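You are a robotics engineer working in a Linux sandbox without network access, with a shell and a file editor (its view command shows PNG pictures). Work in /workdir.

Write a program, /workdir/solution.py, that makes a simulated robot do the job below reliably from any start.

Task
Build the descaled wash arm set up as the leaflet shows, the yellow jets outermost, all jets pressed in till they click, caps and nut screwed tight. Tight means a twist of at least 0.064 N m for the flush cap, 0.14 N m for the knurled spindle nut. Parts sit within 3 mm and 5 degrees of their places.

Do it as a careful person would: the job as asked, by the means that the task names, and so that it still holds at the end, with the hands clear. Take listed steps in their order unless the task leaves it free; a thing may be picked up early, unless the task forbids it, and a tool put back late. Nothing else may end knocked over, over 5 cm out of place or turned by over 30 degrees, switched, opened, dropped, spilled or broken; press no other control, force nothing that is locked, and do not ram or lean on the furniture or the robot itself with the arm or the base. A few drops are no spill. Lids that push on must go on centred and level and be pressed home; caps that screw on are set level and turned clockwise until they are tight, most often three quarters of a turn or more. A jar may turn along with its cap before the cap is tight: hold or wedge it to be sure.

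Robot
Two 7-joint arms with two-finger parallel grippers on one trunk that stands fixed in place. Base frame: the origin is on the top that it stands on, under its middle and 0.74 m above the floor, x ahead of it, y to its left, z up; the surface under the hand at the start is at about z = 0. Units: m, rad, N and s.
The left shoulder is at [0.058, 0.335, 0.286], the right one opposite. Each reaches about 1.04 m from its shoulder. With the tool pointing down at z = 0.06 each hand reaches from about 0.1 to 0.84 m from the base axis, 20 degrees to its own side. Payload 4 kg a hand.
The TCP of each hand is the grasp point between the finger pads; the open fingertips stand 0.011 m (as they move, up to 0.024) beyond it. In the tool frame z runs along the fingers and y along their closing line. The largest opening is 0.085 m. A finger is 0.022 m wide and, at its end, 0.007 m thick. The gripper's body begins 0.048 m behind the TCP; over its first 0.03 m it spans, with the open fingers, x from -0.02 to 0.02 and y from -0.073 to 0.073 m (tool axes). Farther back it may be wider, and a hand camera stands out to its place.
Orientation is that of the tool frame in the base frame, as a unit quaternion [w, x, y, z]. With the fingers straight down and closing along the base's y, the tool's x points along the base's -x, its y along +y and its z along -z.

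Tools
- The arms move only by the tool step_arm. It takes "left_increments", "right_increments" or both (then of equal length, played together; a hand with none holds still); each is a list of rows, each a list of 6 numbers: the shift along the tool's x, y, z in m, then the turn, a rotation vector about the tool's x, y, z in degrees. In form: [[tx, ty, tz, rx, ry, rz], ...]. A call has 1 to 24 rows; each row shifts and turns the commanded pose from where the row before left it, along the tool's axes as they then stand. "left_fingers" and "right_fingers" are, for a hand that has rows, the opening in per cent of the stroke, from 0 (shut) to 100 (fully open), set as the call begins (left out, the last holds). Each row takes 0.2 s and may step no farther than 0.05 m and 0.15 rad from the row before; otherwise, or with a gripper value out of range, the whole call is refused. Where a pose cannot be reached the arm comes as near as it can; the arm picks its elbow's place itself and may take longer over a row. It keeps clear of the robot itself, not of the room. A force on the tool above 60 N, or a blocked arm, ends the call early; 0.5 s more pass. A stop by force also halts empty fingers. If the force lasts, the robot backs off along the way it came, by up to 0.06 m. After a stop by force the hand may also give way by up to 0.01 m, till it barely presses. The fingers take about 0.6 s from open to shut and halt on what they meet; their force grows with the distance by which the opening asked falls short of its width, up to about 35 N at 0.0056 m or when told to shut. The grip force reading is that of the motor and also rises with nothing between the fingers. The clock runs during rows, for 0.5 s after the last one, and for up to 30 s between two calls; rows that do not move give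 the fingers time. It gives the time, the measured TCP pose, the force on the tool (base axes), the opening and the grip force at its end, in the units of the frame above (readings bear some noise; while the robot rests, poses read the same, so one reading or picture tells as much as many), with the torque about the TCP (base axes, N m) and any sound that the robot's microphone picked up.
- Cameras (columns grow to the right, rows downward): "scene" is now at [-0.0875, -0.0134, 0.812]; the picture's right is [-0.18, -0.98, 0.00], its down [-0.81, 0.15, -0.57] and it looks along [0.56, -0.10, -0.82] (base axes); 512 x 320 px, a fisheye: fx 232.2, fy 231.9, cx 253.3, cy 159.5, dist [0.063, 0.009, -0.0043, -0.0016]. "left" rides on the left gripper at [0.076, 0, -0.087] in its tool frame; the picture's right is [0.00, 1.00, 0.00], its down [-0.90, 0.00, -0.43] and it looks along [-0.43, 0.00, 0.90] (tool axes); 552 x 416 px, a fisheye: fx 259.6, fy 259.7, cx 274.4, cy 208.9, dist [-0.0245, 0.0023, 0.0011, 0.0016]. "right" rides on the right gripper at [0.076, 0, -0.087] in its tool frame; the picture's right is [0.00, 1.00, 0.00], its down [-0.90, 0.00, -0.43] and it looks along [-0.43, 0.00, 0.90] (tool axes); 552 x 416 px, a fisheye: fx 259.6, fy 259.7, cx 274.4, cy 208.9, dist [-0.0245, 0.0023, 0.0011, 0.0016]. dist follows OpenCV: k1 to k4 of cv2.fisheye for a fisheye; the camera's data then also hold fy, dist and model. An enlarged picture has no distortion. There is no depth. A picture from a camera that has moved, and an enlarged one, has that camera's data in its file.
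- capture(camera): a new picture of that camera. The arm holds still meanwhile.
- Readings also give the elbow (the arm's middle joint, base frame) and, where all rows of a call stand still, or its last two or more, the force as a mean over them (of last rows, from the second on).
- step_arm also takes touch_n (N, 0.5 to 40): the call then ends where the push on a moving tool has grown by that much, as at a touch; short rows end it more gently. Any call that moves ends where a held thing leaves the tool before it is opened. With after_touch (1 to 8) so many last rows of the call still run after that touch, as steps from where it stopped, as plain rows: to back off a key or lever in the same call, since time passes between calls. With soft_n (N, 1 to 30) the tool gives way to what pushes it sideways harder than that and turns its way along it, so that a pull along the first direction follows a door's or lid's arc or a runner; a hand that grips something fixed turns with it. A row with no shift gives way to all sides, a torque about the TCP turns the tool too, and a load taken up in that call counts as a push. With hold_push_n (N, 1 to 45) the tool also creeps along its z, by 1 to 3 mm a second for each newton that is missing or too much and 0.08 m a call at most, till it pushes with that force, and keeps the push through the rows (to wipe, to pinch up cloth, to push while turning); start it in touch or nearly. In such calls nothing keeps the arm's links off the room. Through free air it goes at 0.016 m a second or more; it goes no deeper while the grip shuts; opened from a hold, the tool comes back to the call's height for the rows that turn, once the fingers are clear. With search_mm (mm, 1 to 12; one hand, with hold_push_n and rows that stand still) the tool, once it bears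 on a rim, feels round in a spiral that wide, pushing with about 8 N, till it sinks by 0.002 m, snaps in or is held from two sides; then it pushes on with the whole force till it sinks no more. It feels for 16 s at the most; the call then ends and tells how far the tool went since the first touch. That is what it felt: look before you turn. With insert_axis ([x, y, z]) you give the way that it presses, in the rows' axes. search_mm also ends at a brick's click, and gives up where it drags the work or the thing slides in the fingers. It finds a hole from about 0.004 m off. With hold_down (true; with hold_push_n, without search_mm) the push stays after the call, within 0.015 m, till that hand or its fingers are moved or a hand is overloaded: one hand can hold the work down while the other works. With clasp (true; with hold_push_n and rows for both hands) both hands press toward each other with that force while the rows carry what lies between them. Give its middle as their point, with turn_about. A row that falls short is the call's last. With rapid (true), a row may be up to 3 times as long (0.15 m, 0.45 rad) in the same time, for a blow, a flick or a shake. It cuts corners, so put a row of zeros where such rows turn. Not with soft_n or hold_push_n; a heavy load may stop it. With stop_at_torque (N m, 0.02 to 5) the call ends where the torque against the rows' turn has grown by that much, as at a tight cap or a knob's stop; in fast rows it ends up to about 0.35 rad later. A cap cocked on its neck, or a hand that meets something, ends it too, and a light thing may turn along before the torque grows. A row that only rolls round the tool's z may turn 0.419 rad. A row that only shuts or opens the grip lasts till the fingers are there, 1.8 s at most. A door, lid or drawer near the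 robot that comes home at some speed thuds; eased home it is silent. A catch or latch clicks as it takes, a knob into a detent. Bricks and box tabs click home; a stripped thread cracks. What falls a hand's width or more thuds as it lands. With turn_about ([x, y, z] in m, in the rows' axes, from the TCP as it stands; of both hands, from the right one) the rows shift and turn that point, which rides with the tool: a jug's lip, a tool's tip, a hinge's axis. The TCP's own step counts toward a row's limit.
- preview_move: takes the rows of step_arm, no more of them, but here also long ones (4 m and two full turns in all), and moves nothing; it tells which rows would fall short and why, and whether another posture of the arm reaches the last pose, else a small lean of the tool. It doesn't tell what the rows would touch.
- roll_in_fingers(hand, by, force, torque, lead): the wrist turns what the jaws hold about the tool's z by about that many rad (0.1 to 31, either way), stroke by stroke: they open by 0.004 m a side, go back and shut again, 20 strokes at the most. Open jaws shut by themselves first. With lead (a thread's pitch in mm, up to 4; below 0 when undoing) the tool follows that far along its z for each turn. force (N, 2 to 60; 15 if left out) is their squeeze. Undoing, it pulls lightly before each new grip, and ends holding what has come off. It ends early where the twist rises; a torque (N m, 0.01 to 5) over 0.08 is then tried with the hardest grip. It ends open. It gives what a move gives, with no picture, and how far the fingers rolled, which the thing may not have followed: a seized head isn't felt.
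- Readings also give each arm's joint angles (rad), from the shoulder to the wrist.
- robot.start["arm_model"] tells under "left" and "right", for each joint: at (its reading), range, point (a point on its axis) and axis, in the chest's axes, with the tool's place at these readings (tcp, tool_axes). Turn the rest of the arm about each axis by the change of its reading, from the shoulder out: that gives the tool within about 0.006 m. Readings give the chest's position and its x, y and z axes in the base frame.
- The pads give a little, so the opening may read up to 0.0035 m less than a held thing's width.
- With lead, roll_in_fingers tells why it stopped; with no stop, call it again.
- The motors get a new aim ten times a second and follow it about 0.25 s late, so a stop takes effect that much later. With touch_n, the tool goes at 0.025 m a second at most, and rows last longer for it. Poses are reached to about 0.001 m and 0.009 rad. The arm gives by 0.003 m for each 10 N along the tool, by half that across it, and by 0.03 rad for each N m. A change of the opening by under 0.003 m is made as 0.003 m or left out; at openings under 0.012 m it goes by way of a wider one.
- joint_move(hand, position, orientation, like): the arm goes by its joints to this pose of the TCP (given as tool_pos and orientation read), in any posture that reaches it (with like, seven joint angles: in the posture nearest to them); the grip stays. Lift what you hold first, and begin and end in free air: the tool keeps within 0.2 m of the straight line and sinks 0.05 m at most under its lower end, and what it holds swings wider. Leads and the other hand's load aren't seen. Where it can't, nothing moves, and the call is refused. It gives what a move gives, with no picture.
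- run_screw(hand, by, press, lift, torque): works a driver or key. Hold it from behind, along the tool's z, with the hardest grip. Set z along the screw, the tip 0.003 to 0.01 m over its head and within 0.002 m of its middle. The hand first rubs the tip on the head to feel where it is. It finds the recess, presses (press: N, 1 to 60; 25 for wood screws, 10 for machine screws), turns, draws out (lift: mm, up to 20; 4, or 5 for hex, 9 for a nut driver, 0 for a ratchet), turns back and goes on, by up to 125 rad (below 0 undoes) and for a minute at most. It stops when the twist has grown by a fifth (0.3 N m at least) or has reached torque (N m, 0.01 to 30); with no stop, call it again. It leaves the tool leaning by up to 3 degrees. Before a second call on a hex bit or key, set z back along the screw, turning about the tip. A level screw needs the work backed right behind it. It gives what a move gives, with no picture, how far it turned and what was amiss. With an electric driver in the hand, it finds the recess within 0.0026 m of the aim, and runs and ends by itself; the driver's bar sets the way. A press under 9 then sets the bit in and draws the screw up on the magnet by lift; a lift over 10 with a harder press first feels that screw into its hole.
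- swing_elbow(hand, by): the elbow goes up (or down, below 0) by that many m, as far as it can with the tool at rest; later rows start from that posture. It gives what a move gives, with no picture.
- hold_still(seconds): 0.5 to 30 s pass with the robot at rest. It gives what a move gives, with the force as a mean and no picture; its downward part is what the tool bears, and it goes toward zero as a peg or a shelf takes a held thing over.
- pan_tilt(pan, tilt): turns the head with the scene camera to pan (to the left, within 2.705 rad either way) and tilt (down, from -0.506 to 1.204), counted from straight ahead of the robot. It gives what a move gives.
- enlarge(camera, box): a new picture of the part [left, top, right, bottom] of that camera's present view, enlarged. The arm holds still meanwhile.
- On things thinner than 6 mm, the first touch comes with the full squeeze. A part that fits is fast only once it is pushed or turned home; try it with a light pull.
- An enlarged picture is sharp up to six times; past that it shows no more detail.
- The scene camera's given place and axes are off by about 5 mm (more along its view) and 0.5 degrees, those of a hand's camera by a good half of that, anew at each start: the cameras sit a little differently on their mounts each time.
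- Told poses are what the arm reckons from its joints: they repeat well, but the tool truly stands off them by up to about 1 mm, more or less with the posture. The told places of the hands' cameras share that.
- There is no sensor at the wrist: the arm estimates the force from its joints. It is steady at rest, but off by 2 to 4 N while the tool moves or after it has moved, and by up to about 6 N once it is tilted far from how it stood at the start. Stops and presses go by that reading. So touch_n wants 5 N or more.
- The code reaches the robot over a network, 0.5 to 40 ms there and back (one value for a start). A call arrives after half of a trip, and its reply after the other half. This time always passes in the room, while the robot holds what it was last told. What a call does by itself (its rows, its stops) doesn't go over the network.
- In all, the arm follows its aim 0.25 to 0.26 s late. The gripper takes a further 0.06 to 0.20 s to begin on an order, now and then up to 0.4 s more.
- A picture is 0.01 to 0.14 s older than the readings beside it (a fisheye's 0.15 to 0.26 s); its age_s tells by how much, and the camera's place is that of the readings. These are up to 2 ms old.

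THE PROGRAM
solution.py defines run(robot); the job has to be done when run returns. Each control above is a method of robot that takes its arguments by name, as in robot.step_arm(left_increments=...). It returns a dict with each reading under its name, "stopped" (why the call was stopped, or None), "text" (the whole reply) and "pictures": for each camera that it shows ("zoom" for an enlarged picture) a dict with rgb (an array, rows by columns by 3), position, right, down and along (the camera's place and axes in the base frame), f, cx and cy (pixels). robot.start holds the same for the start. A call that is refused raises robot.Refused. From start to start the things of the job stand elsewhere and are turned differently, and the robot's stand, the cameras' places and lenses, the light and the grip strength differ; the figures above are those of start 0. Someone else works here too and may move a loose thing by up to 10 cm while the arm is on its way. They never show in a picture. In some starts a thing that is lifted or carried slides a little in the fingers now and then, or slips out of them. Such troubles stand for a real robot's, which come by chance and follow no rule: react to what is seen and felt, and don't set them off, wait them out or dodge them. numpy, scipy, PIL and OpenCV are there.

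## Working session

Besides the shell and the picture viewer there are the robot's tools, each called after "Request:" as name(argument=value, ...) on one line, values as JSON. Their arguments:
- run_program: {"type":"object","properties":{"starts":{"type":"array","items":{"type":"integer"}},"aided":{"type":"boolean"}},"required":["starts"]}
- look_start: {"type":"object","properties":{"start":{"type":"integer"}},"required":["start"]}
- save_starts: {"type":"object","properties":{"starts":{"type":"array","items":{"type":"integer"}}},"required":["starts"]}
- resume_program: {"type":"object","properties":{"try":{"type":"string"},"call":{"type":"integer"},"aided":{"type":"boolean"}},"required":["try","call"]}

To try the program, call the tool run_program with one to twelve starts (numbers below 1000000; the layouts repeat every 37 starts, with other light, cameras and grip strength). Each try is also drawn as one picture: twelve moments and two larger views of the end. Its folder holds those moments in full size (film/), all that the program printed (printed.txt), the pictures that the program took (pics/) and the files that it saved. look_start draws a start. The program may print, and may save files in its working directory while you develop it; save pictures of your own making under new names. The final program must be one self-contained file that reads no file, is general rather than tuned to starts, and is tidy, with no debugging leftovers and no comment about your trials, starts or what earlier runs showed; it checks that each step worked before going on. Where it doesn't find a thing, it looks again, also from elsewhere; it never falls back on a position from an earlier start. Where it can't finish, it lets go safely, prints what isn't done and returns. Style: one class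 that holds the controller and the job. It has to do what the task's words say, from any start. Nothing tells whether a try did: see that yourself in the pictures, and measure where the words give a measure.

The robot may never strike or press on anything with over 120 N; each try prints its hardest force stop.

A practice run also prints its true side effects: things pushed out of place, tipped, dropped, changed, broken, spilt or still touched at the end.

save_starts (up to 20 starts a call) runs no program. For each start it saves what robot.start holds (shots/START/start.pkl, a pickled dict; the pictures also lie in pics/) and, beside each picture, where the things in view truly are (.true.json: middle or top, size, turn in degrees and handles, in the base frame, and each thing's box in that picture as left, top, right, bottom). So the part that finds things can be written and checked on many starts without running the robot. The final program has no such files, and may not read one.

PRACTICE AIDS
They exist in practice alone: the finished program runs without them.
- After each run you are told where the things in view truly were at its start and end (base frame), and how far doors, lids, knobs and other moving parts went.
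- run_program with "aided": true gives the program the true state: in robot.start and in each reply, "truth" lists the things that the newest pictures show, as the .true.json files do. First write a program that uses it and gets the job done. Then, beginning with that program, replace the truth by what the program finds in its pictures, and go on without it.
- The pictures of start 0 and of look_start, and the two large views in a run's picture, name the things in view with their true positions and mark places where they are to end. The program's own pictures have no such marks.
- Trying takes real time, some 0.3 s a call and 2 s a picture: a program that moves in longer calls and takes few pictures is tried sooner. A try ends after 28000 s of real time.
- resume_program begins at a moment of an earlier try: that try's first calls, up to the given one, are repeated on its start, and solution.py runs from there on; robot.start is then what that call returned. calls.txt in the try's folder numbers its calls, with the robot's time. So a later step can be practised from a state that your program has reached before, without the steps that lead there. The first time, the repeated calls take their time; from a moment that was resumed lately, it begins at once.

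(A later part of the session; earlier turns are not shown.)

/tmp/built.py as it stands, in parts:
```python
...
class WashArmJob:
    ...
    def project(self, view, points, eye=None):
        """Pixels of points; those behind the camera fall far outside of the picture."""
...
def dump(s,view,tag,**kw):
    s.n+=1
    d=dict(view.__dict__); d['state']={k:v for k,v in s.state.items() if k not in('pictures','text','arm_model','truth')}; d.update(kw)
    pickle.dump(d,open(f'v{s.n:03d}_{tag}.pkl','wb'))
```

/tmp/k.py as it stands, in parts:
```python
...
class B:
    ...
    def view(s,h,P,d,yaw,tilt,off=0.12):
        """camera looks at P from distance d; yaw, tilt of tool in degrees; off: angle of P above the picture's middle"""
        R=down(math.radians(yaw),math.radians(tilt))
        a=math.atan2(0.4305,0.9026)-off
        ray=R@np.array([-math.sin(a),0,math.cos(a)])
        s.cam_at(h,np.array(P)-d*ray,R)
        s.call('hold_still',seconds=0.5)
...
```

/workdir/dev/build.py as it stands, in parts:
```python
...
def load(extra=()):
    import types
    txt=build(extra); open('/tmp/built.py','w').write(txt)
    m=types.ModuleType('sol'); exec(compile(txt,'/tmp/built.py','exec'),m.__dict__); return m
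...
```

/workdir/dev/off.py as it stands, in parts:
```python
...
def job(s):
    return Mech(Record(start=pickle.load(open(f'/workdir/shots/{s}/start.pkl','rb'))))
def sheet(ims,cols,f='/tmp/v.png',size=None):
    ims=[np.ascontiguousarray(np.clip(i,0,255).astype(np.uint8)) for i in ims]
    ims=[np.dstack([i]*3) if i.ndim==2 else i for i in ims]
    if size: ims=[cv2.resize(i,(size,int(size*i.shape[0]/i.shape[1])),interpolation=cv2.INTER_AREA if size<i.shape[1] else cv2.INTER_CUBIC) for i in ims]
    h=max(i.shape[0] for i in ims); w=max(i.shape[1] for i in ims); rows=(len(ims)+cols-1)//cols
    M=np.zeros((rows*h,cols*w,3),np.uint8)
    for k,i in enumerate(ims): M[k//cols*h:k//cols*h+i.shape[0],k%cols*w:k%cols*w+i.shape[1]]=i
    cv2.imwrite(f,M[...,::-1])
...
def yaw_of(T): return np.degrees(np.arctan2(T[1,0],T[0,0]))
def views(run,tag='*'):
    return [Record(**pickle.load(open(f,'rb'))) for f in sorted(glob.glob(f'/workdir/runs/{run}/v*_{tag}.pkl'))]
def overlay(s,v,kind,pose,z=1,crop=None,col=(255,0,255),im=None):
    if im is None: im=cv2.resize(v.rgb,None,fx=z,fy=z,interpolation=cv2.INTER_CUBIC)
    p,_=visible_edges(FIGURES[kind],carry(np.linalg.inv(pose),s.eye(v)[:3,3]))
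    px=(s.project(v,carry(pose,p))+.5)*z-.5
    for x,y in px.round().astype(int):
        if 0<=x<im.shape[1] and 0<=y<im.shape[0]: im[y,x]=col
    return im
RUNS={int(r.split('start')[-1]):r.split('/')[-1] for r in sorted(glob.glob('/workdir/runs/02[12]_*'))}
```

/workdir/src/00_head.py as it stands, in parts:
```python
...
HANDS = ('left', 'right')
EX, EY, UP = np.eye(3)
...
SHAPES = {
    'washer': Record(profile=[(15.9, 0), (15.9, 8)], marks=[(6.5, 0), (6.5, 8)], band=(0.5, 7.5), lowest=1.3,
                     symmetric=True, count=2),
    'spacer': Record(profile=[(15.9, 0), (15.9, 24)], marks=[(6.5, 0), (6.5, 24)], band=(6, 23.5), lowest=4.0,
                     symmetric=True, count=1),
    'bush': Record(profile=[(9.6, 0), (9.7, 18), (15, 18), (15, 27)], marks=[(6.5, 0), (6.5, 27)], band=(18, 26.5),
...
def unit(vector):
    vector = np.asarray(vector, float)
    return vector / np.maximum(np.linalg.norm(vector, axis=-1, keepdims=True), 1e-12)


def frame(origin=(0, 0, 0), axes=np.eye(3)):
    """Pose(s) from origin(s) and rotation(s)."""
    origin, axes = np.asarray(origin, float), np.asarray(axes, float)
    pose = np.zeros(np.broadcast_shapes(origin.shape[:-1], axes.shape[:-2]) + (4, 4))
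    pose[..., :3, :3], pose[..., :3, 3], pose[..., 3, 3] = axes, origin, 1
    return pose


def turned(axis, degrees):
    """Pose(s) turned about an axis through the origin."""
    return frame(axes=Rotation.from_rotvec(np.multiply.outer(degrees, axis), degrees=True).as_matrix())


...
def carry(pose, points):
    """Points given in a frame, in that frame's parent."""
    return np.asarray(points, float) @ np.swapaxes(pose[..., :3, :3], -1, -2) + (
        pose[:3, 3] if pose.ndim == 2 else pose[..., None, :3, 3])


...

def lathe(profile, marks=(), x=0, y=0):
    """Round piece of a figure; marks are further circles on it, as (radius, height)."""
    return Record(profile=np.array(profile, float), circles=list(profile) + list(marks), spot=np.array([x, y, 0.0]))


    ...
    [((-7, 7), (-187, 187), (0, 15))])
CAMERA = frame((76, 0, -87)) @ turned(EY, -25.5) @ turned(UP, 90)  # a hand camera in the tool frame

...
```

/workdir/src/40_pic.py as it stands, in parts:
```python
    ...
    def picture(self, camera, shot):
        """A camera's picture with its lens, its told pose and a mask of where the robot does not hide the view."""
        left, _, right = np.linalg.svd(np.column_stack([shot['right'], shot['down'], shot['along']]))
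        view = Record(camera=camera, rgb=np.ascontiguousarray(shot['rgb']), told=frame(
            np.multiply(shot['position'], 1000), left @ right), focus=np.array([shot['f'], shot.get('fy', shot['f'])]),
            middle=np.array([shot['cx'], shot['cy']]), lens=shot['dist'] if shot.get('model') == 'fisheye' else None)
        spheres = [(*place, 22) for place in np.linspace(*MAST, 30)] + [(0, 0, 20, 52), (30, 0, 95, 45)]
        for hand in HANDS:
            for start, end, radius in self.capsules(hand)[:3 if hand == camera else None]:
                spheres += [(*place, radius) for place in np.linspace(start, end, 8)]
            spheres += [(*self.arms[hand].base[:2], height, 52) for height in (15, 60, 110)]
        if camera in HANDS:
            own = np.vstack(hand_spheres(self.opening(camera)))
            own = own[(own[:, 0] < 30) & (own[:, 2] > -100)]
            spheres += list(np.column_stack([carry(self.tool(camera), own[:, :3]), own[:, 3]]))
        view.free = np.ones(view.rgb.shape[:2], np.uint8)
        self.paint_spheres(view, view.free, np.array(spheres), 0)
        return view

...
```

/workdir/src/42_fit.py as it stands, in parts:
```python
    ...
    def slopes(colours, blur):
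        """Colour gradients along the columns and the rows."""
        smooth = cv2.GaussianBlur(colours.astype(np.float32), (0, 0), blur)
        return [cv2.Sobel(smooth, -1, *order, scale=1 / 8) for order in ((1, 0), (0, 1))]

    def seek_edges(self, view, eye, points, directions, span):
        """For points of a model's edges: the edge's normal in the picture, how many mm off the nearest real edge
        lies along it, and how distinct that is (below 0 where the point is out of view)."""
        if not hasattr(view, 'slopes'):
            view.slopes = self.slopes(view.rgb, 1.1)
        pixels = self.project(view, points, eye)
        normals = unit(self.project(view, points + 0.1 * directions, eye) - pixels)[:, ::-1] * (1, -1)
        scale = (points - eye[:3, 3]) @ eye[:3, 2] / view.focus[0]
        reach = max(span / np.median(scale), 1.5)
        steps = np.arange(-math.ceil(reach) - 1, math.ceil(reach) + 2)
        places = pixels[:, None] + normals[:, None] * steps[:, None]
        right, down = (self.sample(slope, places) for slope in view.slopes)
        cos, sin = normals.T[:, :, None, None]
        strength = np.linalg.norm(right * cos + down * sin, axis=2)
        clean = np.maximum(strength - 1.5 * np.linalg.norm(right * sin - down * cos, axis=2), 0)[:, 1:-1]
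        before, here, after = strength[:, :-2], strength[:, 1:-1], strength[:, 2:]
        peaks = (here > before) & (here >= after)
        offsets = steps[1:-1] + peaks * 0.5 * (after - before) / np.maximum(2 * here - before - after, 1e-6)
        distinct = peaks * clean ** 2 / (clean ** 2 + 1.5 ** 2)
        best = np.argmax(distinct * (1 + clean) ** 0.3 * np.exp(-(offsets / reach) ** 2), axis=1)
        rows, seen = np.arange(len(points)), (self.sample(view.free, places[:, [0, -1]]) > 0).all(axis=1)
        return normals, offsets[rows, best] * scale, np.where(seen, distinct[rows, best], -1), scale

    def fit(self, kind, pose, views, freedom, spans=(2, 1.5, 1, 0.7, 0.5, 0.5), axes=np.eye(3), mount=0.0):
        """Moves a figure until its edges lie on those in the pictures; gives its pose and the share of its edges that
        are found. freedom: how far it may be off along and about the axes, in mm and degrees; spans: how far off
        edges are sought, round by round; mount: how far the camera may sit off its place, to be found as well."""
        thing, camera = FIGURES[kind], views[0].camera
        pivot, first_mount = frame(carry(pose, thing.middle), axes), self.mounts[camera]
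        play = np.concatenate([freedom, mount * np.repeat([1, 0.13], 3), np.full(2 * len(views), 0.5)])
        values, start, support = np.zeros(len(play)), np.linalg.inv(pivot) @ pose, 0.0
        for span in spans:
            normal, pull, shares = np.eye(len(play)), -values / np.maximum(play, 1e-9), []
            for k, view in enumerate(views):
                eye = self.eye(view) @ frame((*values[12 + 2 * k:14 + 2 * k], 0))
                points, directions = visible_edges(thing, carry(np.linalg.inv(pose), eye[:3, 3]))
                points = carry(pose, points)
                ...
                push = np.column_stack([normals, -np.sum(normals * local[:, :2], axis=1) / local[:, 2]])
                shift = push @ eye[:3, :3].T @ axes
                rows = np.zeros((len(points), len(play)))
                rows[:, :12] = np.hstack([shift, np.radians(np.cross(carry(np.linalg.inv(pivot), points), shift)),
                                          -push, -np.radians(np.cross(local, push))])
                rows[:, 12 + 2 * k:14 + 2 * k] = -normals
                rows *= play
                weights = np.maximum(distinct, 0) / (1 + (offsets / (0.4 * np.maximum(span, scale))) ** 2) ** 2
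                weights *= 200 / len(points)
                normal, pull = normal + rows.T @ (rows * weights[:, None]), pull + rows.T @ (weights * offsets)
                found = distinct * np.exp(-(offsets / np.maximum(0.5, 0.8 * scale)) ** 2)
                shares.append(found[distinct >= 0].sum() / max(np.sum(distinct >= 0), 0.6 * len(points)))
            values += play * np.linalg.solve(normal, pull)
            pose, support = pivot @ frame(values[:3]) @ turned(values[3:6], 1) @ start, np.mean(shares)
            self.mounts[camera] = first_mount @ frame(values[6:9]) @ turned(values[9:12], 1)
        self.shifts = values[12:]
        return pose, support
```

View /tmp/v.png

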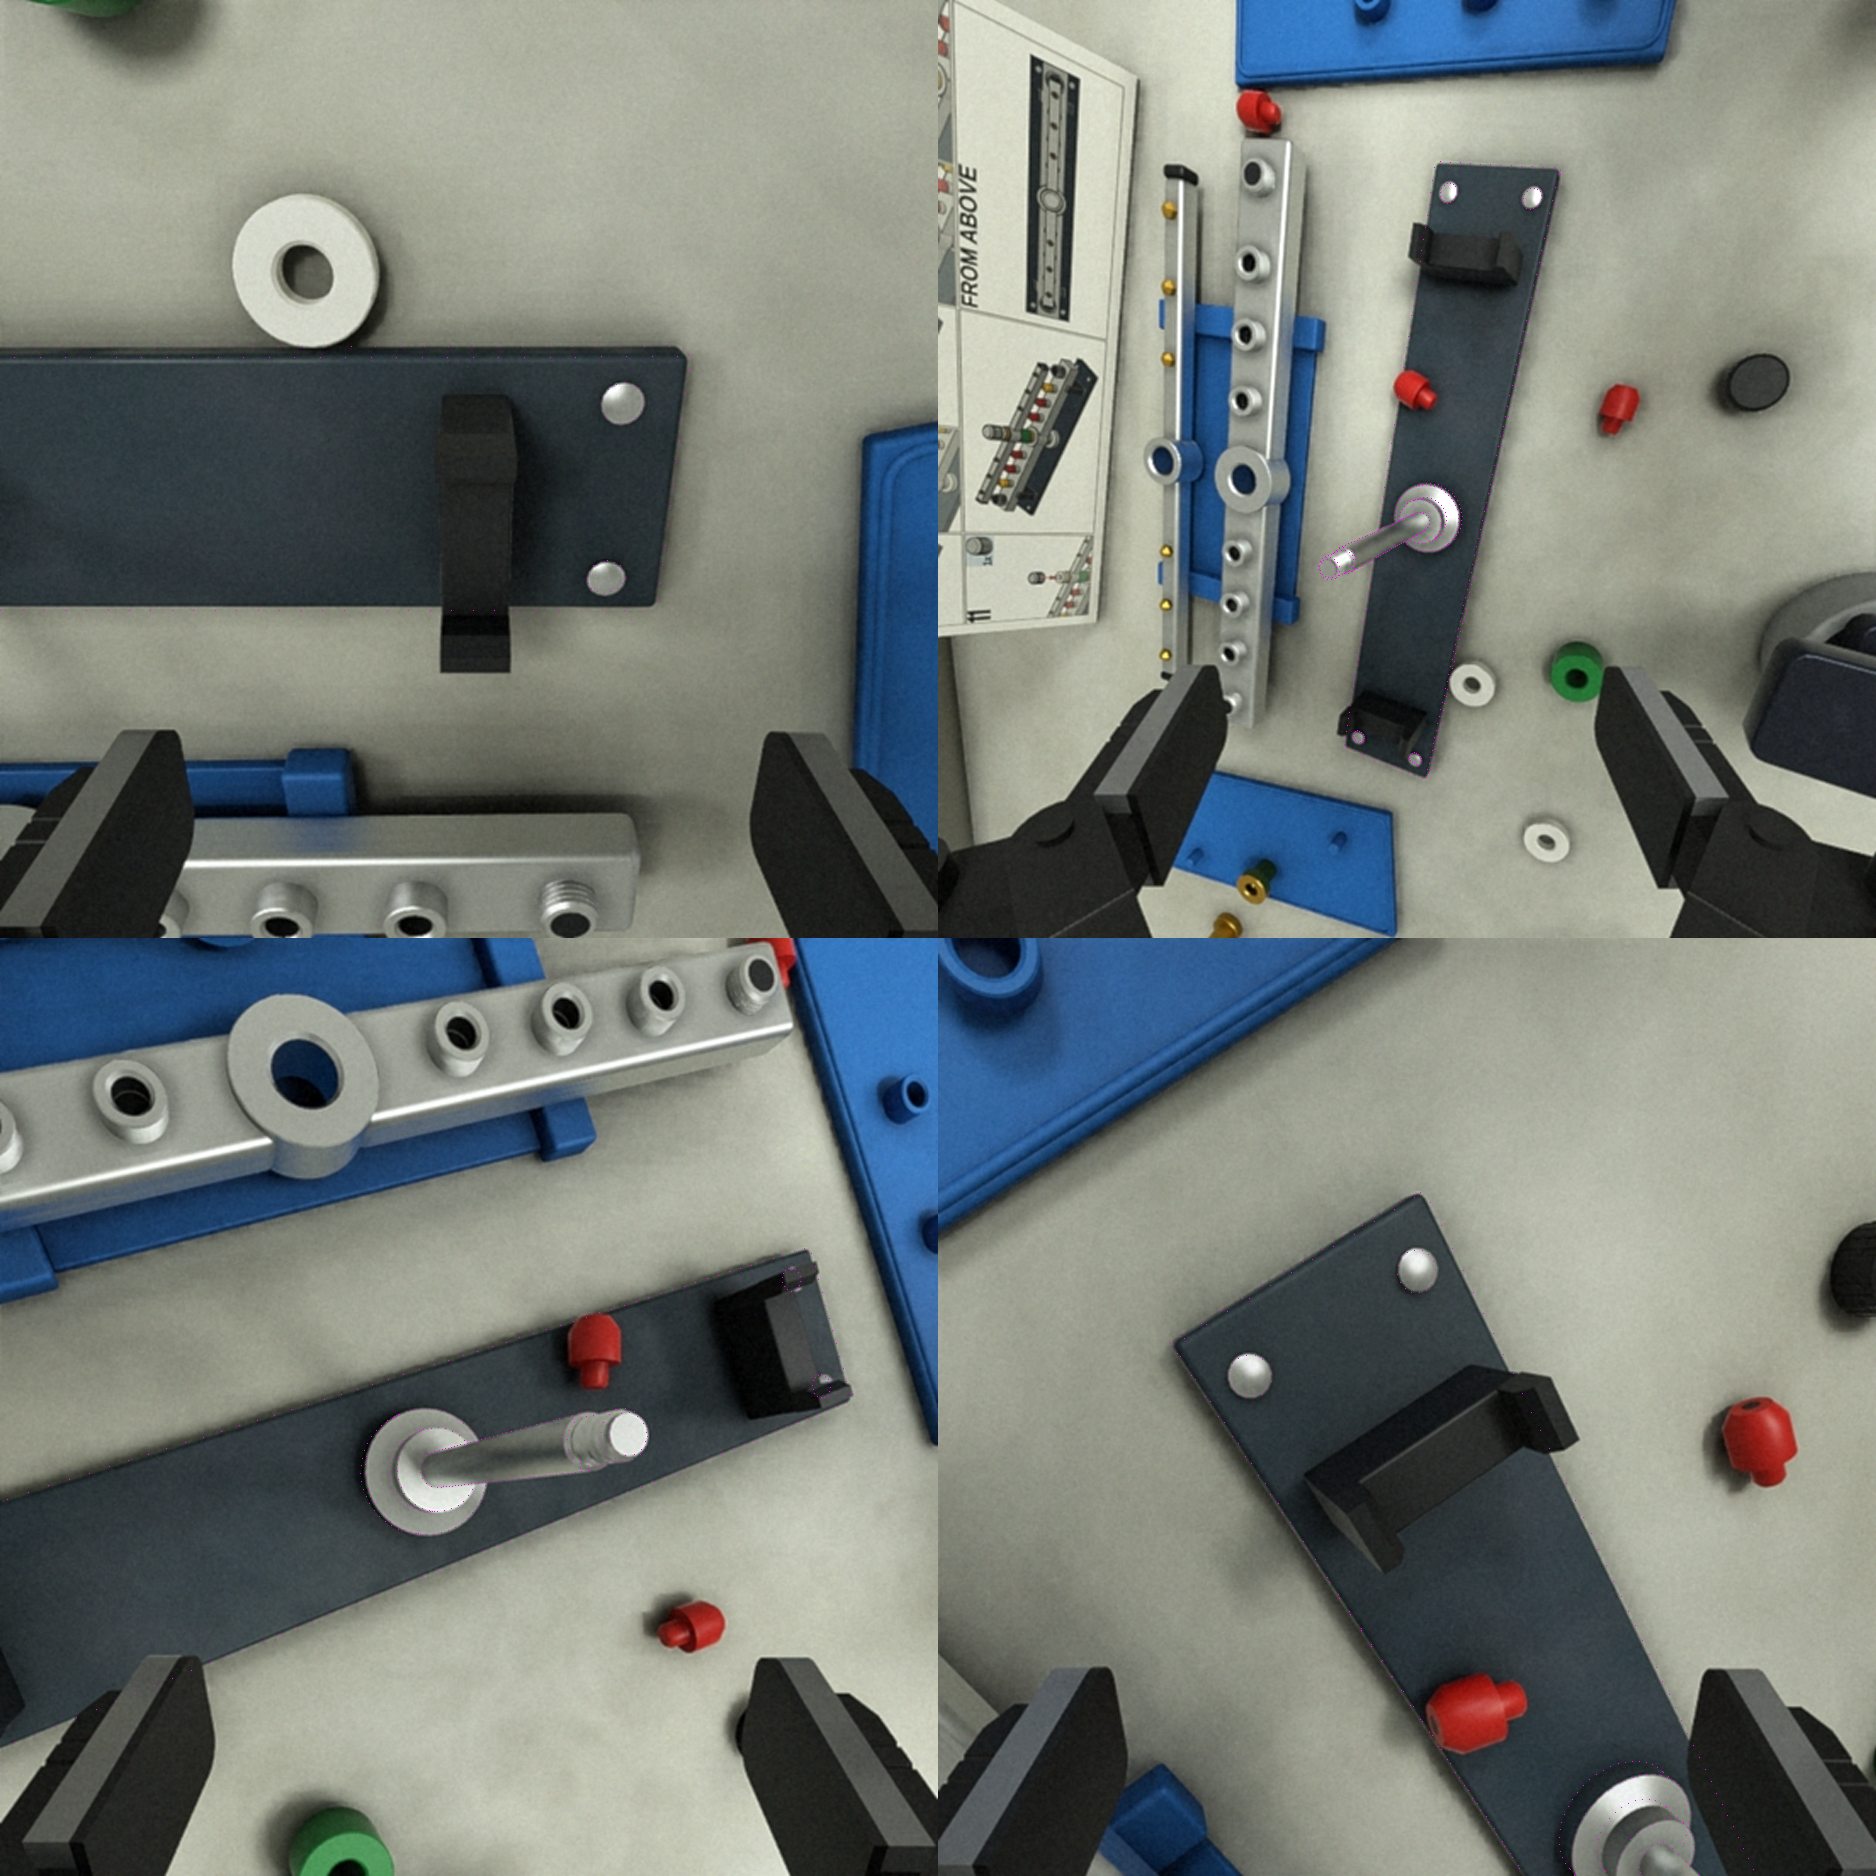

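```bash
cd /workdir && python3 - <<'E'
p='src/00_head.py'; t=open(p).read()
old=t[t.index("def lathe("):t.index("CAMERA = frame(")]
new='''def lathe(profile, circles, x=0, y=0):
    """Round piece of a figure, with the circles that show on it; both as (radius, height)."""
    return Record(profile=np.array(profile, float), circles=circles, spot=np.array([x, y, 0.0]))


def figure(pitch, lathes, box=None, rounding=0.0):
    """What a thing looks like: round pieces and perhaps a box with rounded edges. Its circles are kept as points,
    pitch apart, each with the circle's direction there."""
    circles = []
    for piece in lathes:
        for radius, height in piece.circles:
            out = turned(UP, np.linspace(0, 360, 8 + round(6 * radius / pitch), endpoint=False))[:, :3, 0]
            circles.append(np.hstack([piece.spot + radius * out + height * UP, np.cross(UP, out)]))
    height = max(piece.profile[-1, 1] for piece in lathes)
    return Record(pitch=pitch, lathes=lathes, circles=np.vstack(circles), height=height, rounding=rounding,
                  box=box and np.array(box, float) + (rounding, -rounding))


def strokes(start, end, pitch):
    """Points along a line, each with the line's direction."""
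    count = max(1, round(np.linalg.norm(end - start) / pitch))
    return np.hstack([start + np.outer(np.arange(0.5, count) / count, end - start),
                      np.tile(unit(end - start), (count, 1))])


def outlines(thing, eye):
    """Yields the straight outlines of a figure, as seen from a place in its frame."""
    for piece in thing.lathes:
        x, y, z = eye - piece.spot
        for (lower, low), (upper, high) in zip(piece.profile, piece.profile[1:]):
            cos = (lower + (upper - lower) * (z - low) / (high - low)) / (math.hypot(x, y) + 1e-9) if high > low else 1
            for turn in math.atan2(y, x) + math.acos(cos) * np.array([-1, 1]) if abs(cos) < 1 else ():
                out = np.array([math.cos(turn), math.sin(turn), 0])
                yield strokes(piece.spot + lower * out + low * UP, piece.spot + upper * out + high * UP, thing.pitch)
    if thing.box is not None:
        middle = thing.box.mean(axis=1)
        for start, end in itertools.combinations(np.array(list(itertools.product(*thing.box))), 2):
            faces = np.sign((start + end) / 2 - middle)
            if np.count_nonzero(faces) == 2 and np.sum((eye - start) * faces > 0) == 1:
                out = unit(np.cross(end - start, eye - start))
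                out *= thing.rounding * np.sign(out @ faces)
                yield strokes(start + out, end + out, 2 * thing.pitch)


def visible(thing, points, eye):
    """Which points of a figure it does not itself hide from a place in its frame."""
    rays = points[:, None] + unit(eye - points)[:, None] * (1.8 * thing.height * np.linspace(0.09, 1, 16)[:, None] ** 2)
    inside = np.zeros(rays.shape[:2], bool)
    if thing.box is not None:
        inside |= ((rays > thing.box[:, 0]) & (rays < thing.box[:, 1])).all(axis=2)
    for piece in thing.lathes:
        radii, heights = piece.profile.T
        inside |= np.hypot(*(rays - piece.spot).T[:2]).T < np.interp(rays[..., 2], heights, radii, 0, 0) - 0.03
    return ~inside.any(axis=1)


def visible_edges(thing, eye):
    edges = np.vstack([thing.circles, *outlines(thing, eye)])
    edges = edges[visible(thing, edges[:, :3], eye)]
    return edges[:, :3], edges[:, 3:]


SIDES = list(itertools.product((-1, 1), repeat=2))
FIGURES = {kind: figure(1.5, [lathe(shape.profile, shape.profile + shape.marks)]) for kind, shape in SHAPES.items()}
FIGURES['plate'] = figure(
    2, [lathe([(22, 18), (14, 19), (14, 30), (6, 30), (6, 136), (5, 136), (5, 151)], [(22, 18), (14, 30), (4, 151)])]
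    + [lathe([(0, 10)], [(5, 10.5)], 24 * x, 185 * y) for x, y in SIDES], ((-35, 35), (-200, 200), (0, 10)), 1.5)
FIGURES['wide arm'] = figure(
    2.5, [lathe([(23, 0), (23, 23)], [(23, 23), (10.5, 23)])]
    + [lathe([(9.5, 20), (9.5, 30)], [(9.5, 30), (5.5, 30)], y=side * y) for side in (-1, 1) for y in (52, 92, 132)]
    + [lathe([(8.5, 20), (8.5, 29)], [(6, 29)], y=side * 178) for side in (-1, 1)],
    ((-18, 18), (-200, 200), (0, 20)), 2)
FIGURES['thin arm'] = figure(
    2.5, [lathe([(17, 0), (17, 24)], [(17, 24), (10.5, 24)])]
    + [lathe([(5, 15), (3, 21)], [(5, 16)], y=side * y) for side in (-1, 1) for y in (70, 115, 160)],
    ((-7, 7), (-187, 187), (0, 15)), 1)
'''
t=t.replace(old,new); open(p,'w').write(t)
p='src/42_fit.py'; t=open(p).read()
t=t.replace("frame(carry(pose, thing.middle), axes)","frame(carry(pose, min(thing.height, 30) / 2 * UP), axes)")
t=t.replace("weights *= 200 / len(points)","weights *= 200 / max(np.sum(distinct >= 0), 60)")
t=t.replace("max(np.sum(distinct >= 0), 0.6 * len(points))","max(np.sum(distinct >= 0), 40)")
open(p,'w').write(t)
p='dev/off.py'; t=open(p).read()
t=t.replace("if 0<=x<im.shape[1] and 0<=y<im.shape[0]: im[y,x]=col","if 0<=x<im.shape[1] and 0<=y<im.shape[0]: im[max(y-1,0):y+1,max(x-1,0):x+1]=col")
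t+='''
def circle_regress(s,items,circles):
    """items: (view,pose); circles: (x,y,r,z) -> fitted dr,dz,dx,dy and found share"""
    for name,group in circles.items():
        A,b,w=[],[],[];tot=0;fd=0
        for x,y,r,z in group:
            out=turned(UP,np.linspace(0,360,40,endpoint=False))[:,:3,0]; pts=np.array([x,y,z])+r*out
            for v,pose,kind in items:
                eye=s.eye(v) if not hasattr(v,'eye') else v.eye
                ok=visible(FIGURES[kind],pts+0.05*(out+UP*(1 if z>0 else -1)),carry(np.linalg.inv(pose),eye[:3,3]))
                if not ok.any(): continue
                P=carry(pose,pts[ok]); n,o,d,sc=s.seek_edges(v,eye,P,np.cross(UP,out[ok])@pose[:3,:3].T,1.5)
                loc=carry(np.linalg.inv(eye),P); push=np.column_stack([n,-np.sum(n*loc[:,:2],1)/loc[:,2]])@eye[:3,:3].T@pose[:3,:3]
                A.append(np.column_stack([(push*out[ok]).sum(1),push[:,2],push[:,0]*np.sign(x),push[:,1]*np.sign(y)])); b.append(o); w.append(np.maximum(d,0)); tot+=(d>=0).sum()
        if not A: continue
        A,b,w=map(np.concatenate,(A,b,w)); x=np.zeros(4)
        for sg in (1,.7,.5,.35,.3,.3,.3,.3):
            ww=w/(1+((b-A@x)/sg)**2)**2; x=np.linalg.solve(A.T@(A*ww[:,None])+0.1*np.eye(4),A.T@(ww*b))
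        print('  ',name,'r %.2f z %.2f dx %.2f dy %.2f'%(group[0][2]+x[0],group[0][3]+x[1],x[2],x[3]),'found %.2f'%((w*(np.abs(b-A@x)<0.4)).sum()/max(tot,1)),tot)
'''
open(p,'w').write(t)
E
cat > /tmp/a.py <<'E'
from off import *
cal={}; items=[]; E=[]; box=[]
for st,r in RUNS.items():
    s=job(st); vs=views(r,'calib'); P0=vs[0].plate
    for h in HANDS:
        mine=[v for v in vs if v.camera==h]; t=time.time()
        P,sc=s.fit('plate',P0,mine,(6,6,0.5,0,0,2),(10,10,8,6,5,4,3,2,1.5,1,1,.7,.7,.7),mount=3)
        M=s.mounts[h]
        print(st,h,len(mine),P[:3,3],'%.2f'%yaw_of(P),'%.2f'%sc,M[:3,3],Rotation.from_matrix(M[:3,:3]).as_rotvec(degrees=True),'sh %.2f'%s.shifts.std(),'%.1fs'%(time.time()-t))
        cal[st,h]=(P,M)
        for k,v in enumerate(mine):
            v.eye=s.eye(v)@frame((*s.shifts[2*k:2*k+2],0)); items.append((v,P,'plate'))
            e=carry(np.linalg.inv(P),v.eye[:3,3])
            for o in list(outlines(FIGURES['plate'],e)):
                if o[0,2]<10.5:
                    W=carry(P,o[:,:3]); n,of,d,_=s.seek_edges(v,v.eye,W,o[:,3:]@P[:3,:3].T,2)
                    out=np.sign(((s.project(v,W,v.eye)-s.project(v,carry(P,(0,0,5))[None],v.eye))*n).sum(1))
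                    if (d>0.8).sum()>5 and abs(o[0,5])<.5: box.append((abs(o[0,3])>.5,o[0,2]>5,np.median((of*out)[d>0.8]),np.degrees(np.arctan2(*(np.abs(e-o[0,:3])[[1 if abs(o[0,3])>.5 else 0,2]])))))
pickle.dump(cal,open('/workdir/dev/cal.pkl','wb'))
print('mean mount',np.mean([m[:3,3] for _,m in cal.values()],0),np.std([m[:3,3] for _,m in cal.values()],0))
circle_regress(s,items,{'collar':[(0,0,22,18)],'step':[(0,0,14,30)],'tip':[(0,0,4,151)],'sh':[(0,0,6,136)],'bolt':[(24*x,185*y,5,10.5) for x,y in SIDES]})
box=np.array(box)
for a in (0,1):
    for b in (0,1):
        for lo,hi in ((0,15),(15,30),(30,70)):
            m=box[(box[:,0]==a)&(box[:,1]==b)&(box[:,3]>=lo)&(box[:,3]<hi)]
            if len(m): print('end' if a else 'side','top' if b else 'bottom',lo,len(m),'%.2f %.2f'%(np.median(m[:,2]),m[:,2].std()))
E
./pp /tmp/a.py
```

```text
2 left 5 [260.02 -20.25   0.12] -0.06 0.69 [-0.46 -0.87  1.89] [-0.4   0.16  0.14] sh 0.11 0.2s
2 right 5 [259.85 -19.49   0.11] -0.04 0.67 [-0.14 -1.94 -0.13] [ 0.11 -0.21 -0.07] sh 0.09 0.2s
4 left 5 [259.06  79.24   0.02] -0.03 0.68 [-0.45  0.82  4.73] [ 0.07  0.13 -0.18] sh 0.11 0.3s
4 right 5 [260.29  79.51   0.07] -0.09 0.72 [ 2.34  0.15 -1.42] [-0.25  0.15 -0.38] sh 0.14 0.2s
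1 left 5 [258.79 -20.02   0.02] 0.12 0.65 [0.33 0.93 0.13] [-0.27 -0.33  0.  ] sh 0.13 0.2s
1 right 5 [260.53 -20.26   0.1 ] -0.03 0.63 [-0.27 -0.27  0.51] [-0.13  0.06 -0.14] sh 0.11 0.2s
14 left 5 [452.08 368.21   0.23] -44.64 0.41 [-2.01  0.14 -0.44] [-0.05 -0.22 -0.09] sh 0.40 0.2s
14 right 5 [452.54 370.59   0.27] -44.88 0.39 [-1.15  1.18  2.74] [ 0.13  0.49 -0.07] sh 0.16 0.2s
20 left 5 [208.65  79.38   0.52] -0.09 0.73 [-1.21  0.58  2.93] [-0.34 -0.1  -0.2 ] sh 0.23 0.2s
20 right 5 [210.76  80.12  -0.05] -0.02 0.66 [-0.29  0.04 -2.85] [-0.13 -0.08 -0.06] sh 0.09 0.2s
21 left 5 [ 259.98 -118.04   -0.13] 0.10 0.58 [ 1.09 -1.26 -8.98] [-0.09  0.07 -0.22] sh 0.10 0.2s
21 right 5 [ 259.56 -120.65    0.49] -0.03 0.63 [ 1.02 -1.38 -1.31] [-0.36  0.19  0.37] sh 0.23 0.2s
22 left 5 [210.4  -19.58  -0.63] 0.05 0.52 [2.1  0.75 2.35] [ 0.03  0.09 -0.02] sh 0.42 0.2s
22 right 5 [210.11 -19.73   0.32] 0.06 0.61 [-1.49 -2.18  4.6 ] [ 0.02 -0.16  0.15] sh 0.19 0.2s
24 left 5 [259.32  30.29   0.01] -0.00 0.70 [-0.89 -0.27 -2.3 ] [-0.08 -0.25 -0.14] sh 0.09 0.2s
24 right 5 [260.3   29.46   0.12] -0.10 0.69 [0.97 0.97 1.32] [-0.15  0.24 -0.13] sh 0.13 0.3s
3 left 5 [259.7  -20.11  -0.1 ] -0.08 0.62 [-0.51  1.38 -1.4 ] [-0.3   0.06  0.17] sh 0.23 0.2s
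3 right 5 [260.55 -19.48   0.02] -0.10 0.71 [-1.14  0.74 -5.19] [-0.28 -0.12  0.  ] sh 0.08 0.3s
5 left 5 [ 261.11 -119.54    0.11] -0.44 0.58 [-0.12 -0.26  0.29] [-0.25 -0.45  0.45] sh 0.24 0.3s
5 right 5 [ 260.18 -119.2     0.05] 0.02 0.64 [-2.25 -1.79  4.08] [-0.1   0.1  -0.22] sh 0.11 0.3s
7 left 5 [ 260.27 -121.26   -0.11] -0.00 0.66 [ 2.01 -0.1   0.43] [-0.2  -0.06  0.03] sh 0.13 0.3s
7 right 5 [ 259.85 -119.03    0.11] -0.00 0.69 [0.18 0.62 3.82] [-0.18 -0.29  0.12] sh 0.19 0.2s
9 left 5 [260.09 -20.63   0.01] 0.01 0.62 [ 0.93 -2.53  1.1 ] [-0.27  0.03 -0.05] sh 0.07 0.3s
9 right 5 [260.04 -19.36   0.33] 0.06 0.68 [ 1.31 -0.73  2.35] [-0.25 -0.15  0.26] sh 0.14 0.3s
mean mount [-0.   -0.22  0.39] [1.24 1.11 3.11]
   collar r 22.09 z 18.05 dx 0.00 dy 0.00 found 0.86 3321
   step r 13.97 z 30.21 dx 0.00 dy 0.00 found 0.64 2949
   tip r 3.87 z 151.35 dx 0.00 dy 0.00 found 0.56 2880
   sh r 5.99 z 135.99 dx 0.00 dy 0.00 found 0.51 1957
   bolt r 4.91 z 11.73 dx 0.03 dy 0.08 found 0.55 13060
side bottom 0 77 -0.06 1.07
side bottom 15 15 -0.03 1.09
side top 0 35 0.00 0.68
side top 15 85 -0.03 0.34
side top 30 18 -0.12 0.10
end bottom 0 24 0.05 0.50
end top 0 23 0.03 0.28
end top 15 41 -0.05 0.47
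end top 30 74 -0.15 0.44
```

```bash
cd /workdir && sed -i 's/\[(22, 18), (14, 30), (4, 151)\]/[(22, 18), (14, 30.1), (3.9, 151.3)]/; s/\[(5, 10.5)\]/[(4.9, 11.7)]/; s/((-35, 35), (-200, 200), (0, 10)), 1.5)/((-35, 35), (-200, 200), (0, 10)), 2)/' src/00_head.py && cat > /tmp/b.py <<'E'
from off import *
ims=[]
for st,h in ((14,'left'),(22,'left'),(5,'left')):
    s=job(st); vs=views(RUNS[st],'calib'); P0=vs[0].plate
    mine=[v for v in vs if v.camera==h]; P=P0; print(P0[:3,3],yaw_of(P0))
    for k in range(3):
        P,sc=s.fit('plate',P,mine,(6,6,0.5,0,0,2),(10,10,8,6,5,4,3,2,1.5,1,1,.7,.7,.7),mount=3)
        M=s.mounts[h]
        print(st,h,len(mine),P[:3,3],'%.2f'%yaw_of(P),'%.2f'%sc,M[:3,3],Rotation.from_matrix(M[:3,:3]).as_rotvec(degrees=True),s.shifts)
        if k==0: ims+=[overlay(s,v,'plate',P,1) for v in mine[:3]]
sheet(ims,3)
E
./pp /tmp/b.py
```

```text
[450. 372.   0.] -45.00000000000001
14 left 5 [451.39 369.25   0.19] -44.66 0.41 [-1.64  0.52 -0.46] [ 0.24 -0.21 -0.06] [-0.12 -0.33 -0.1   0.06 -0.36 -0.01  0.36  0.5   0.18 -0.21]
14 left 5 [452.39 366.68   0.33] -44.92 0.73 [-3.09 -1.17 -0.2 ] [-0.3  -0.26  0.14] [ 0.07  0.13 -0.29 -0.19  0.26  0.08  0.09 -0.04 -0.17 -0.03]
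14 left 5 [452.41 366.69   0.42] -44.97 0.73 [-2.98 -1.44 -0.26] [-0.35 -0.28  0.17] [ 0.07  0.12 -0.24 -0.19  0.23  0.07  0.05  0.   -0.11 -0.01]
[210. -16.   0.] 0.0
22 left 5 [210.38 -19.66  -0.66] 0.05 0.56 [1.64 0.71 2.51] [0.02 0.18 0.02] [-0.83  0.06 -0.29  0.01  0.   -0.57  1.05  0.49  0.11  0.02]
22 left 5 [209.06 -20.34  -0.34] -0.01 0.72 [ 2.57 -0.1   1.97] [-0.03  0.29  0.11] [ 0.15 -0.1   0.54 -0.13 -0.11  0.06 -0.59  0.16  0.03 -0.02]
22 left 5 [209.08 -20.36  -0.11] -0.03 0.72 [ 2.6  -0.05  1.76] [-0.03  0.28  0.13] [ 0.12 -0.11  0.46 -0.18 -0.1   0.06 -0.54  0.23  0.06  0.  ]
[ 262. -116.    0.] 0.0
5 left 5 [ 261.1  -119.56    0.13] -0.44 0.61 [-0.1  -0.21  0.47] [-0.25 -0.45  0.45] [ 0.22  0.21  0.3   0.37 -0.26  0.03 -0.11 -0.22 -0.14 -0.39]
5 left 5 [ 260.54 -119.77    0.08] 0.00 0.71 [-1.41  0.11  0.34] [-0.13 -0.22  0.1 ] [ 0.18  0.08 -0.2  -0.02  0.21 -0.03 -0.11  0.16 -0.11 -0.18]
5 left 5 [ 260.53 -119.75    0.04] 0.08 0.71 [-1.58  0.31  0.39] [-0.1  -0.18  0.03] [ 0.18  0.07 -0.06  0.03  0.18 -0.02 -0.1   0.07 -0.2  -0.15]
```

View /tmp/v.png

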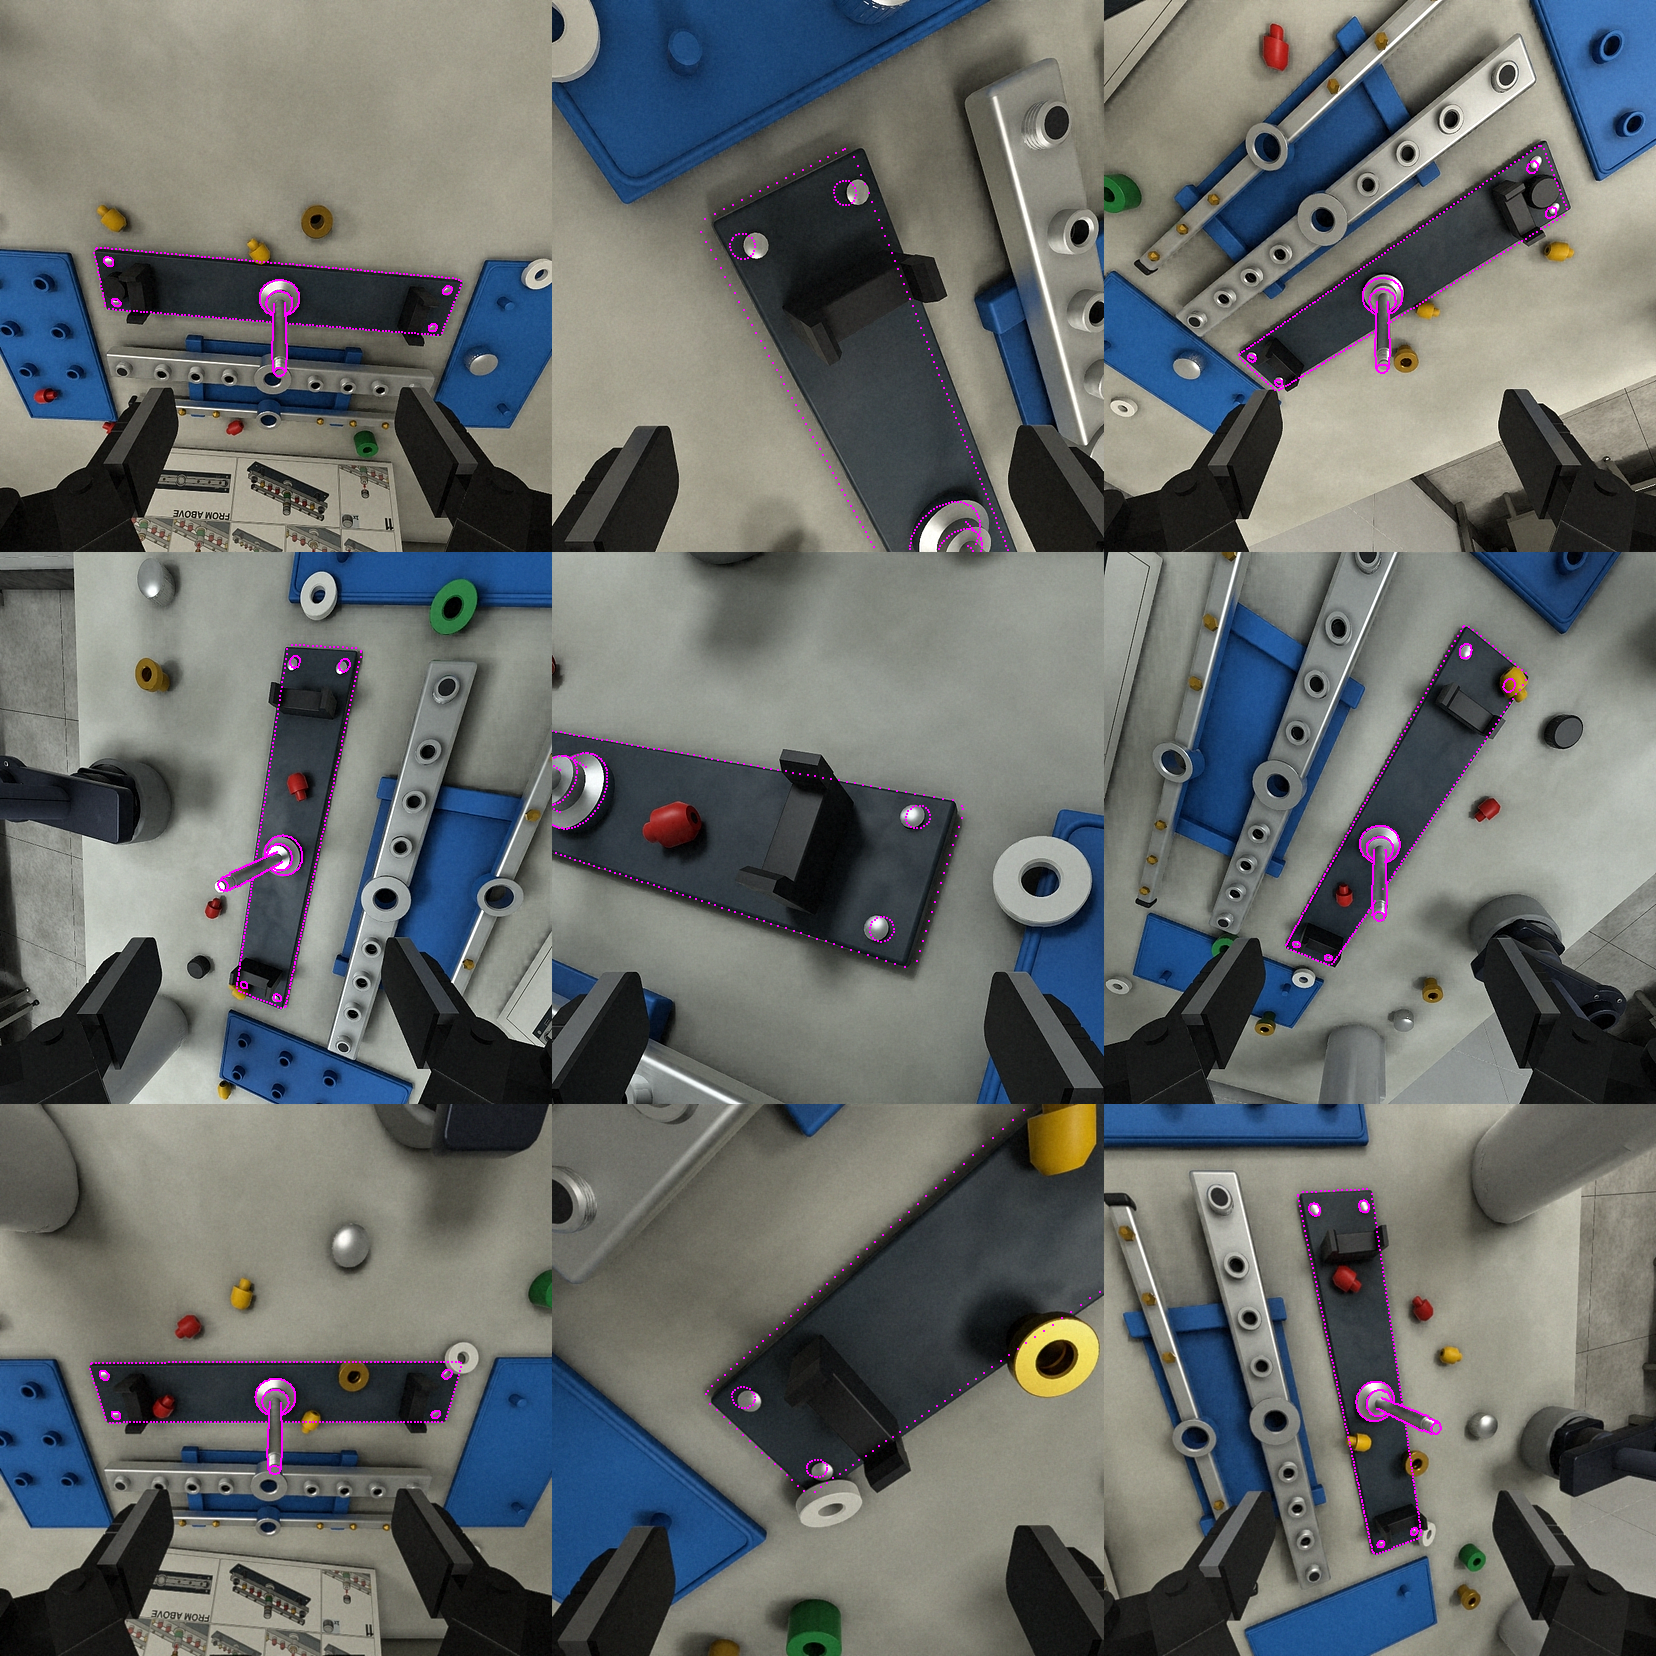

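```bash
cd /workdir && python3 - <<'E'
p='src/42_fit.py'; t=open(p).read()
t=t.replace("""        if not hasattr(view, 'slopes'):
            view.slopes = self.slopes(view.rgb, 1.1)
""","")
t=t.replace("""        reach = max(span / np.median(scale), 1.5)
""","""        coarse = 2 ** int(np.clip(math.log2(span / np.median(scale) / 3), 0, 2))
        if coarse not in view.slopes:
            view.slopes[coarse] = [slope * coarse ** 0.7 for slope in self.slopes(view.rgb, 1.1 * coarse)]
        reach = max(span / np.median(scale) / coarse, 1.5)
""")
t=t.replace("normals[:, None] * steps[:, None]","normals[:, None] * steps[:, None] * coarse").replace("for slope in view.slopes)","for slope in view.slopes[coarse])")
t=t.replace("offsets[rows, best] * scale,","offsets[rows, best] * coarse * scale,")
open(p,'w').write(t)
p='src/40_pic.py'; t=open(p).read()
t=t.replace("        view.free = np.ones(view.rgb.shape[:2], np.uint8)","        view.free, view.slopes = np.ones(view.rgb.shape[:2], np.uint8), {}")
open(p,'w').write(t)
p='dev/off.py'; t=open(p).read()
t=t.replace("Record(**pickle.load(open(f,'rb'))) for f","Record(**{**pickle.load(open(f,'rb')),'slopes':{}}) for f")
open(p,'w').write(t)
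E
sed -i 's/(10,10,8,6,5,4,3,2,1.5,1,1,.7,.7,.7)/np.geomspace(14,0.6,24)/; s/(5,10.5)/(4.9,11.7)/' /tmp/a.py; ./pp /tmp/a.py
```

```text
2 left 5 [259.97 -20.27   0.15] -0.02 0.75 [-0.58 -0.81  2.09] [-0.39  0.17  0.14] sh 0.13 0.4s
2 right 5 [259.8  -19.49   0.13] -0.02 0.74 [ 0.03 -1.92  0.07] [ 0.12 -0.24 -0.09] sh 0.10 0.4s
4 left 5 [258.98  79.24   0.05] -0.03 0.75 [-0.41  0.86  4.95] [ 0.08  0.12 -0.19] sh 0.12 0.4s
4 right 5 [260.26  79.49   0.11] -0.10 0.77 [ 2.52  0.18 -1.29] [-0.25  0.12 -0.38] sh 0.17 0.4s
1 left 5 [259.02 -19.88  -0.06] -0.32 0.58 [1.78 1.86 0.33] [-0.12 -0.58  0.36] sh 0.24 0.4s
1 right 5 [260.48 -20.3    0.17] -0.01 0.73 [-0.35 -0.14  0.97] [-0.09  0.08 -0.12] sh 0.09 0.5s
14 left 5 [452.39 366.7    0.17] -44.96 0.74 [-3.02 -1.34 -0.04] [-0.31 -0.27  0.17] sh 0.16 0.5s
14 right 5 [453.02 367.83   0.17] -44.98 0.73 [1.87 1.6  3.61] [-0.1   0.32  0.04] sh 0.21 0.5s
20 left 5 [208.63  79.35   0.51] -0.11 0.75 [-1.25  0.65  3.08] [-0.32 -0.1  -0.19] sh 0.21 0.5s
20 right 5 [210.7   80.07  -0.01] -0.01 0.71 [-0.39  0.16 -2.63] [-0.11 -0.06 -0.06] sh 0.09 0.5s
21 left 5 [ 260.85 -118.14   -0.01] 0.16 0.42 [ 0.61 -1.95 -5.13] [-0.31  0.15 -0.33] sh 0.23 0.5s
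21 right 5 [ 259.46 -120.62    0.54] -0.05 0.69 [ 1.16 -1.23 -1.19] [-0.34  0.16  0.39] sh 0.24 0.5s
22 left 5 [209.12 -20.38   0.14] -0.05 0.72 [2.61 0.05 1.52] [-0.03  0.27  0.14] sh 0.24 0.5s
22 right 5 [210.07 -19.78   0.37] 0.06 0.68 [-1.51 -2.1   5.21] [ 0.05 -0.15  0.16] sh 0.20 0.5s
24 left 5 [259.28  30.25   0.05] 0.01 0.75 [-0.78 -0.33 -2.17] [-0.09 -0.27 -0.15] sh 0.10 0.5s
24 right 5 [260.23  29.44   0.14] -0.05 0.75 [0.88 1.17 1.64] [-0.11  0.26 -0.18] sh 0.11 0.5s
3 left 5 [259.49 -20.32  -0.02] -0.01 0.74 [-1.31  1.94 -1.99] [-0.21  0.2   0.11] sh 0.17 0.5s
3 right 5 [260.53 -19.5   -0.  ] -0.08 0.75 [-1.02  0.87 -5.03] [-0.24 -0.14 -0.02] sh 0.09 0.5s
5 left 5 [ 261.09 -119.68    0.05] -0.38 0.63 [-0.35 -0.01  0.52] [-0.21 -0.42  0.4 ] sh 0.28 0.5s
5 right 5 [ 260.15 -119.28    0.07] 0.01 0.71 [-1.99 -1.76  4.27] [-0.09  0.05 -0.21] sh 0.11 0.5s
7 left 5 [ 260.22 -121.27   -0.08] -0.01 0.71 [ 2.06 -0.05  0.64] [-0.18 -0.07  0.04] sh 0.13 0.5s
7 right 5 [ 259.86 -119.05    0.11] 0.03 0.74 [0.13 0.77 4.02] [-0.15 -0.27  0.11] sh 0.19 0.5s
9 left 5 [260.06 -20.83   0.09] 0.02 0.67 [ 0.84 -2.38  1.2 ] [-0.25  0.06 -0.07] sh 0.09 0.4s
9 right 5 [260.02 -19.38   0.37] 0.05 0.73 [ 1.04 -0.64  2.57] [-0.22 -0.09  0.28] sh 0.16 0.5s
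mean mount [ 0.11 -0.19  0.72] [1.43 1.26 2.78]
   collar r 22.08 z 18.02 dx 0.00 dy 0.00 found 0.91 3323
   step r 13.97 z 30.17 dx 0.00 dy 0.00 found 0.69 2947
   tip r 3.88 z 151.25 dx 0.00 dy 0.00 found 0.60 2880
   sh r 5.99 z 135.98 dx 0.00 dy 0.00 found 0.54 1956
   bolt r 4.91 z 11.79 dx 0.01 dy -0.02 found 0.60 13057
side bottom 0 76 -0.03 1.01
side bottom 15 12 0.02 0.17
side top 0 36 0.03 0.72
side top 15 86 0.04 0.42
side top 30 18 -0.03 0.03
end bottom 0 24 -0.04 0.44
end top 0 23 0.01 0.39
end top 15 42 -0.03 0.43
end top 30 75 -0.04 0.50
```

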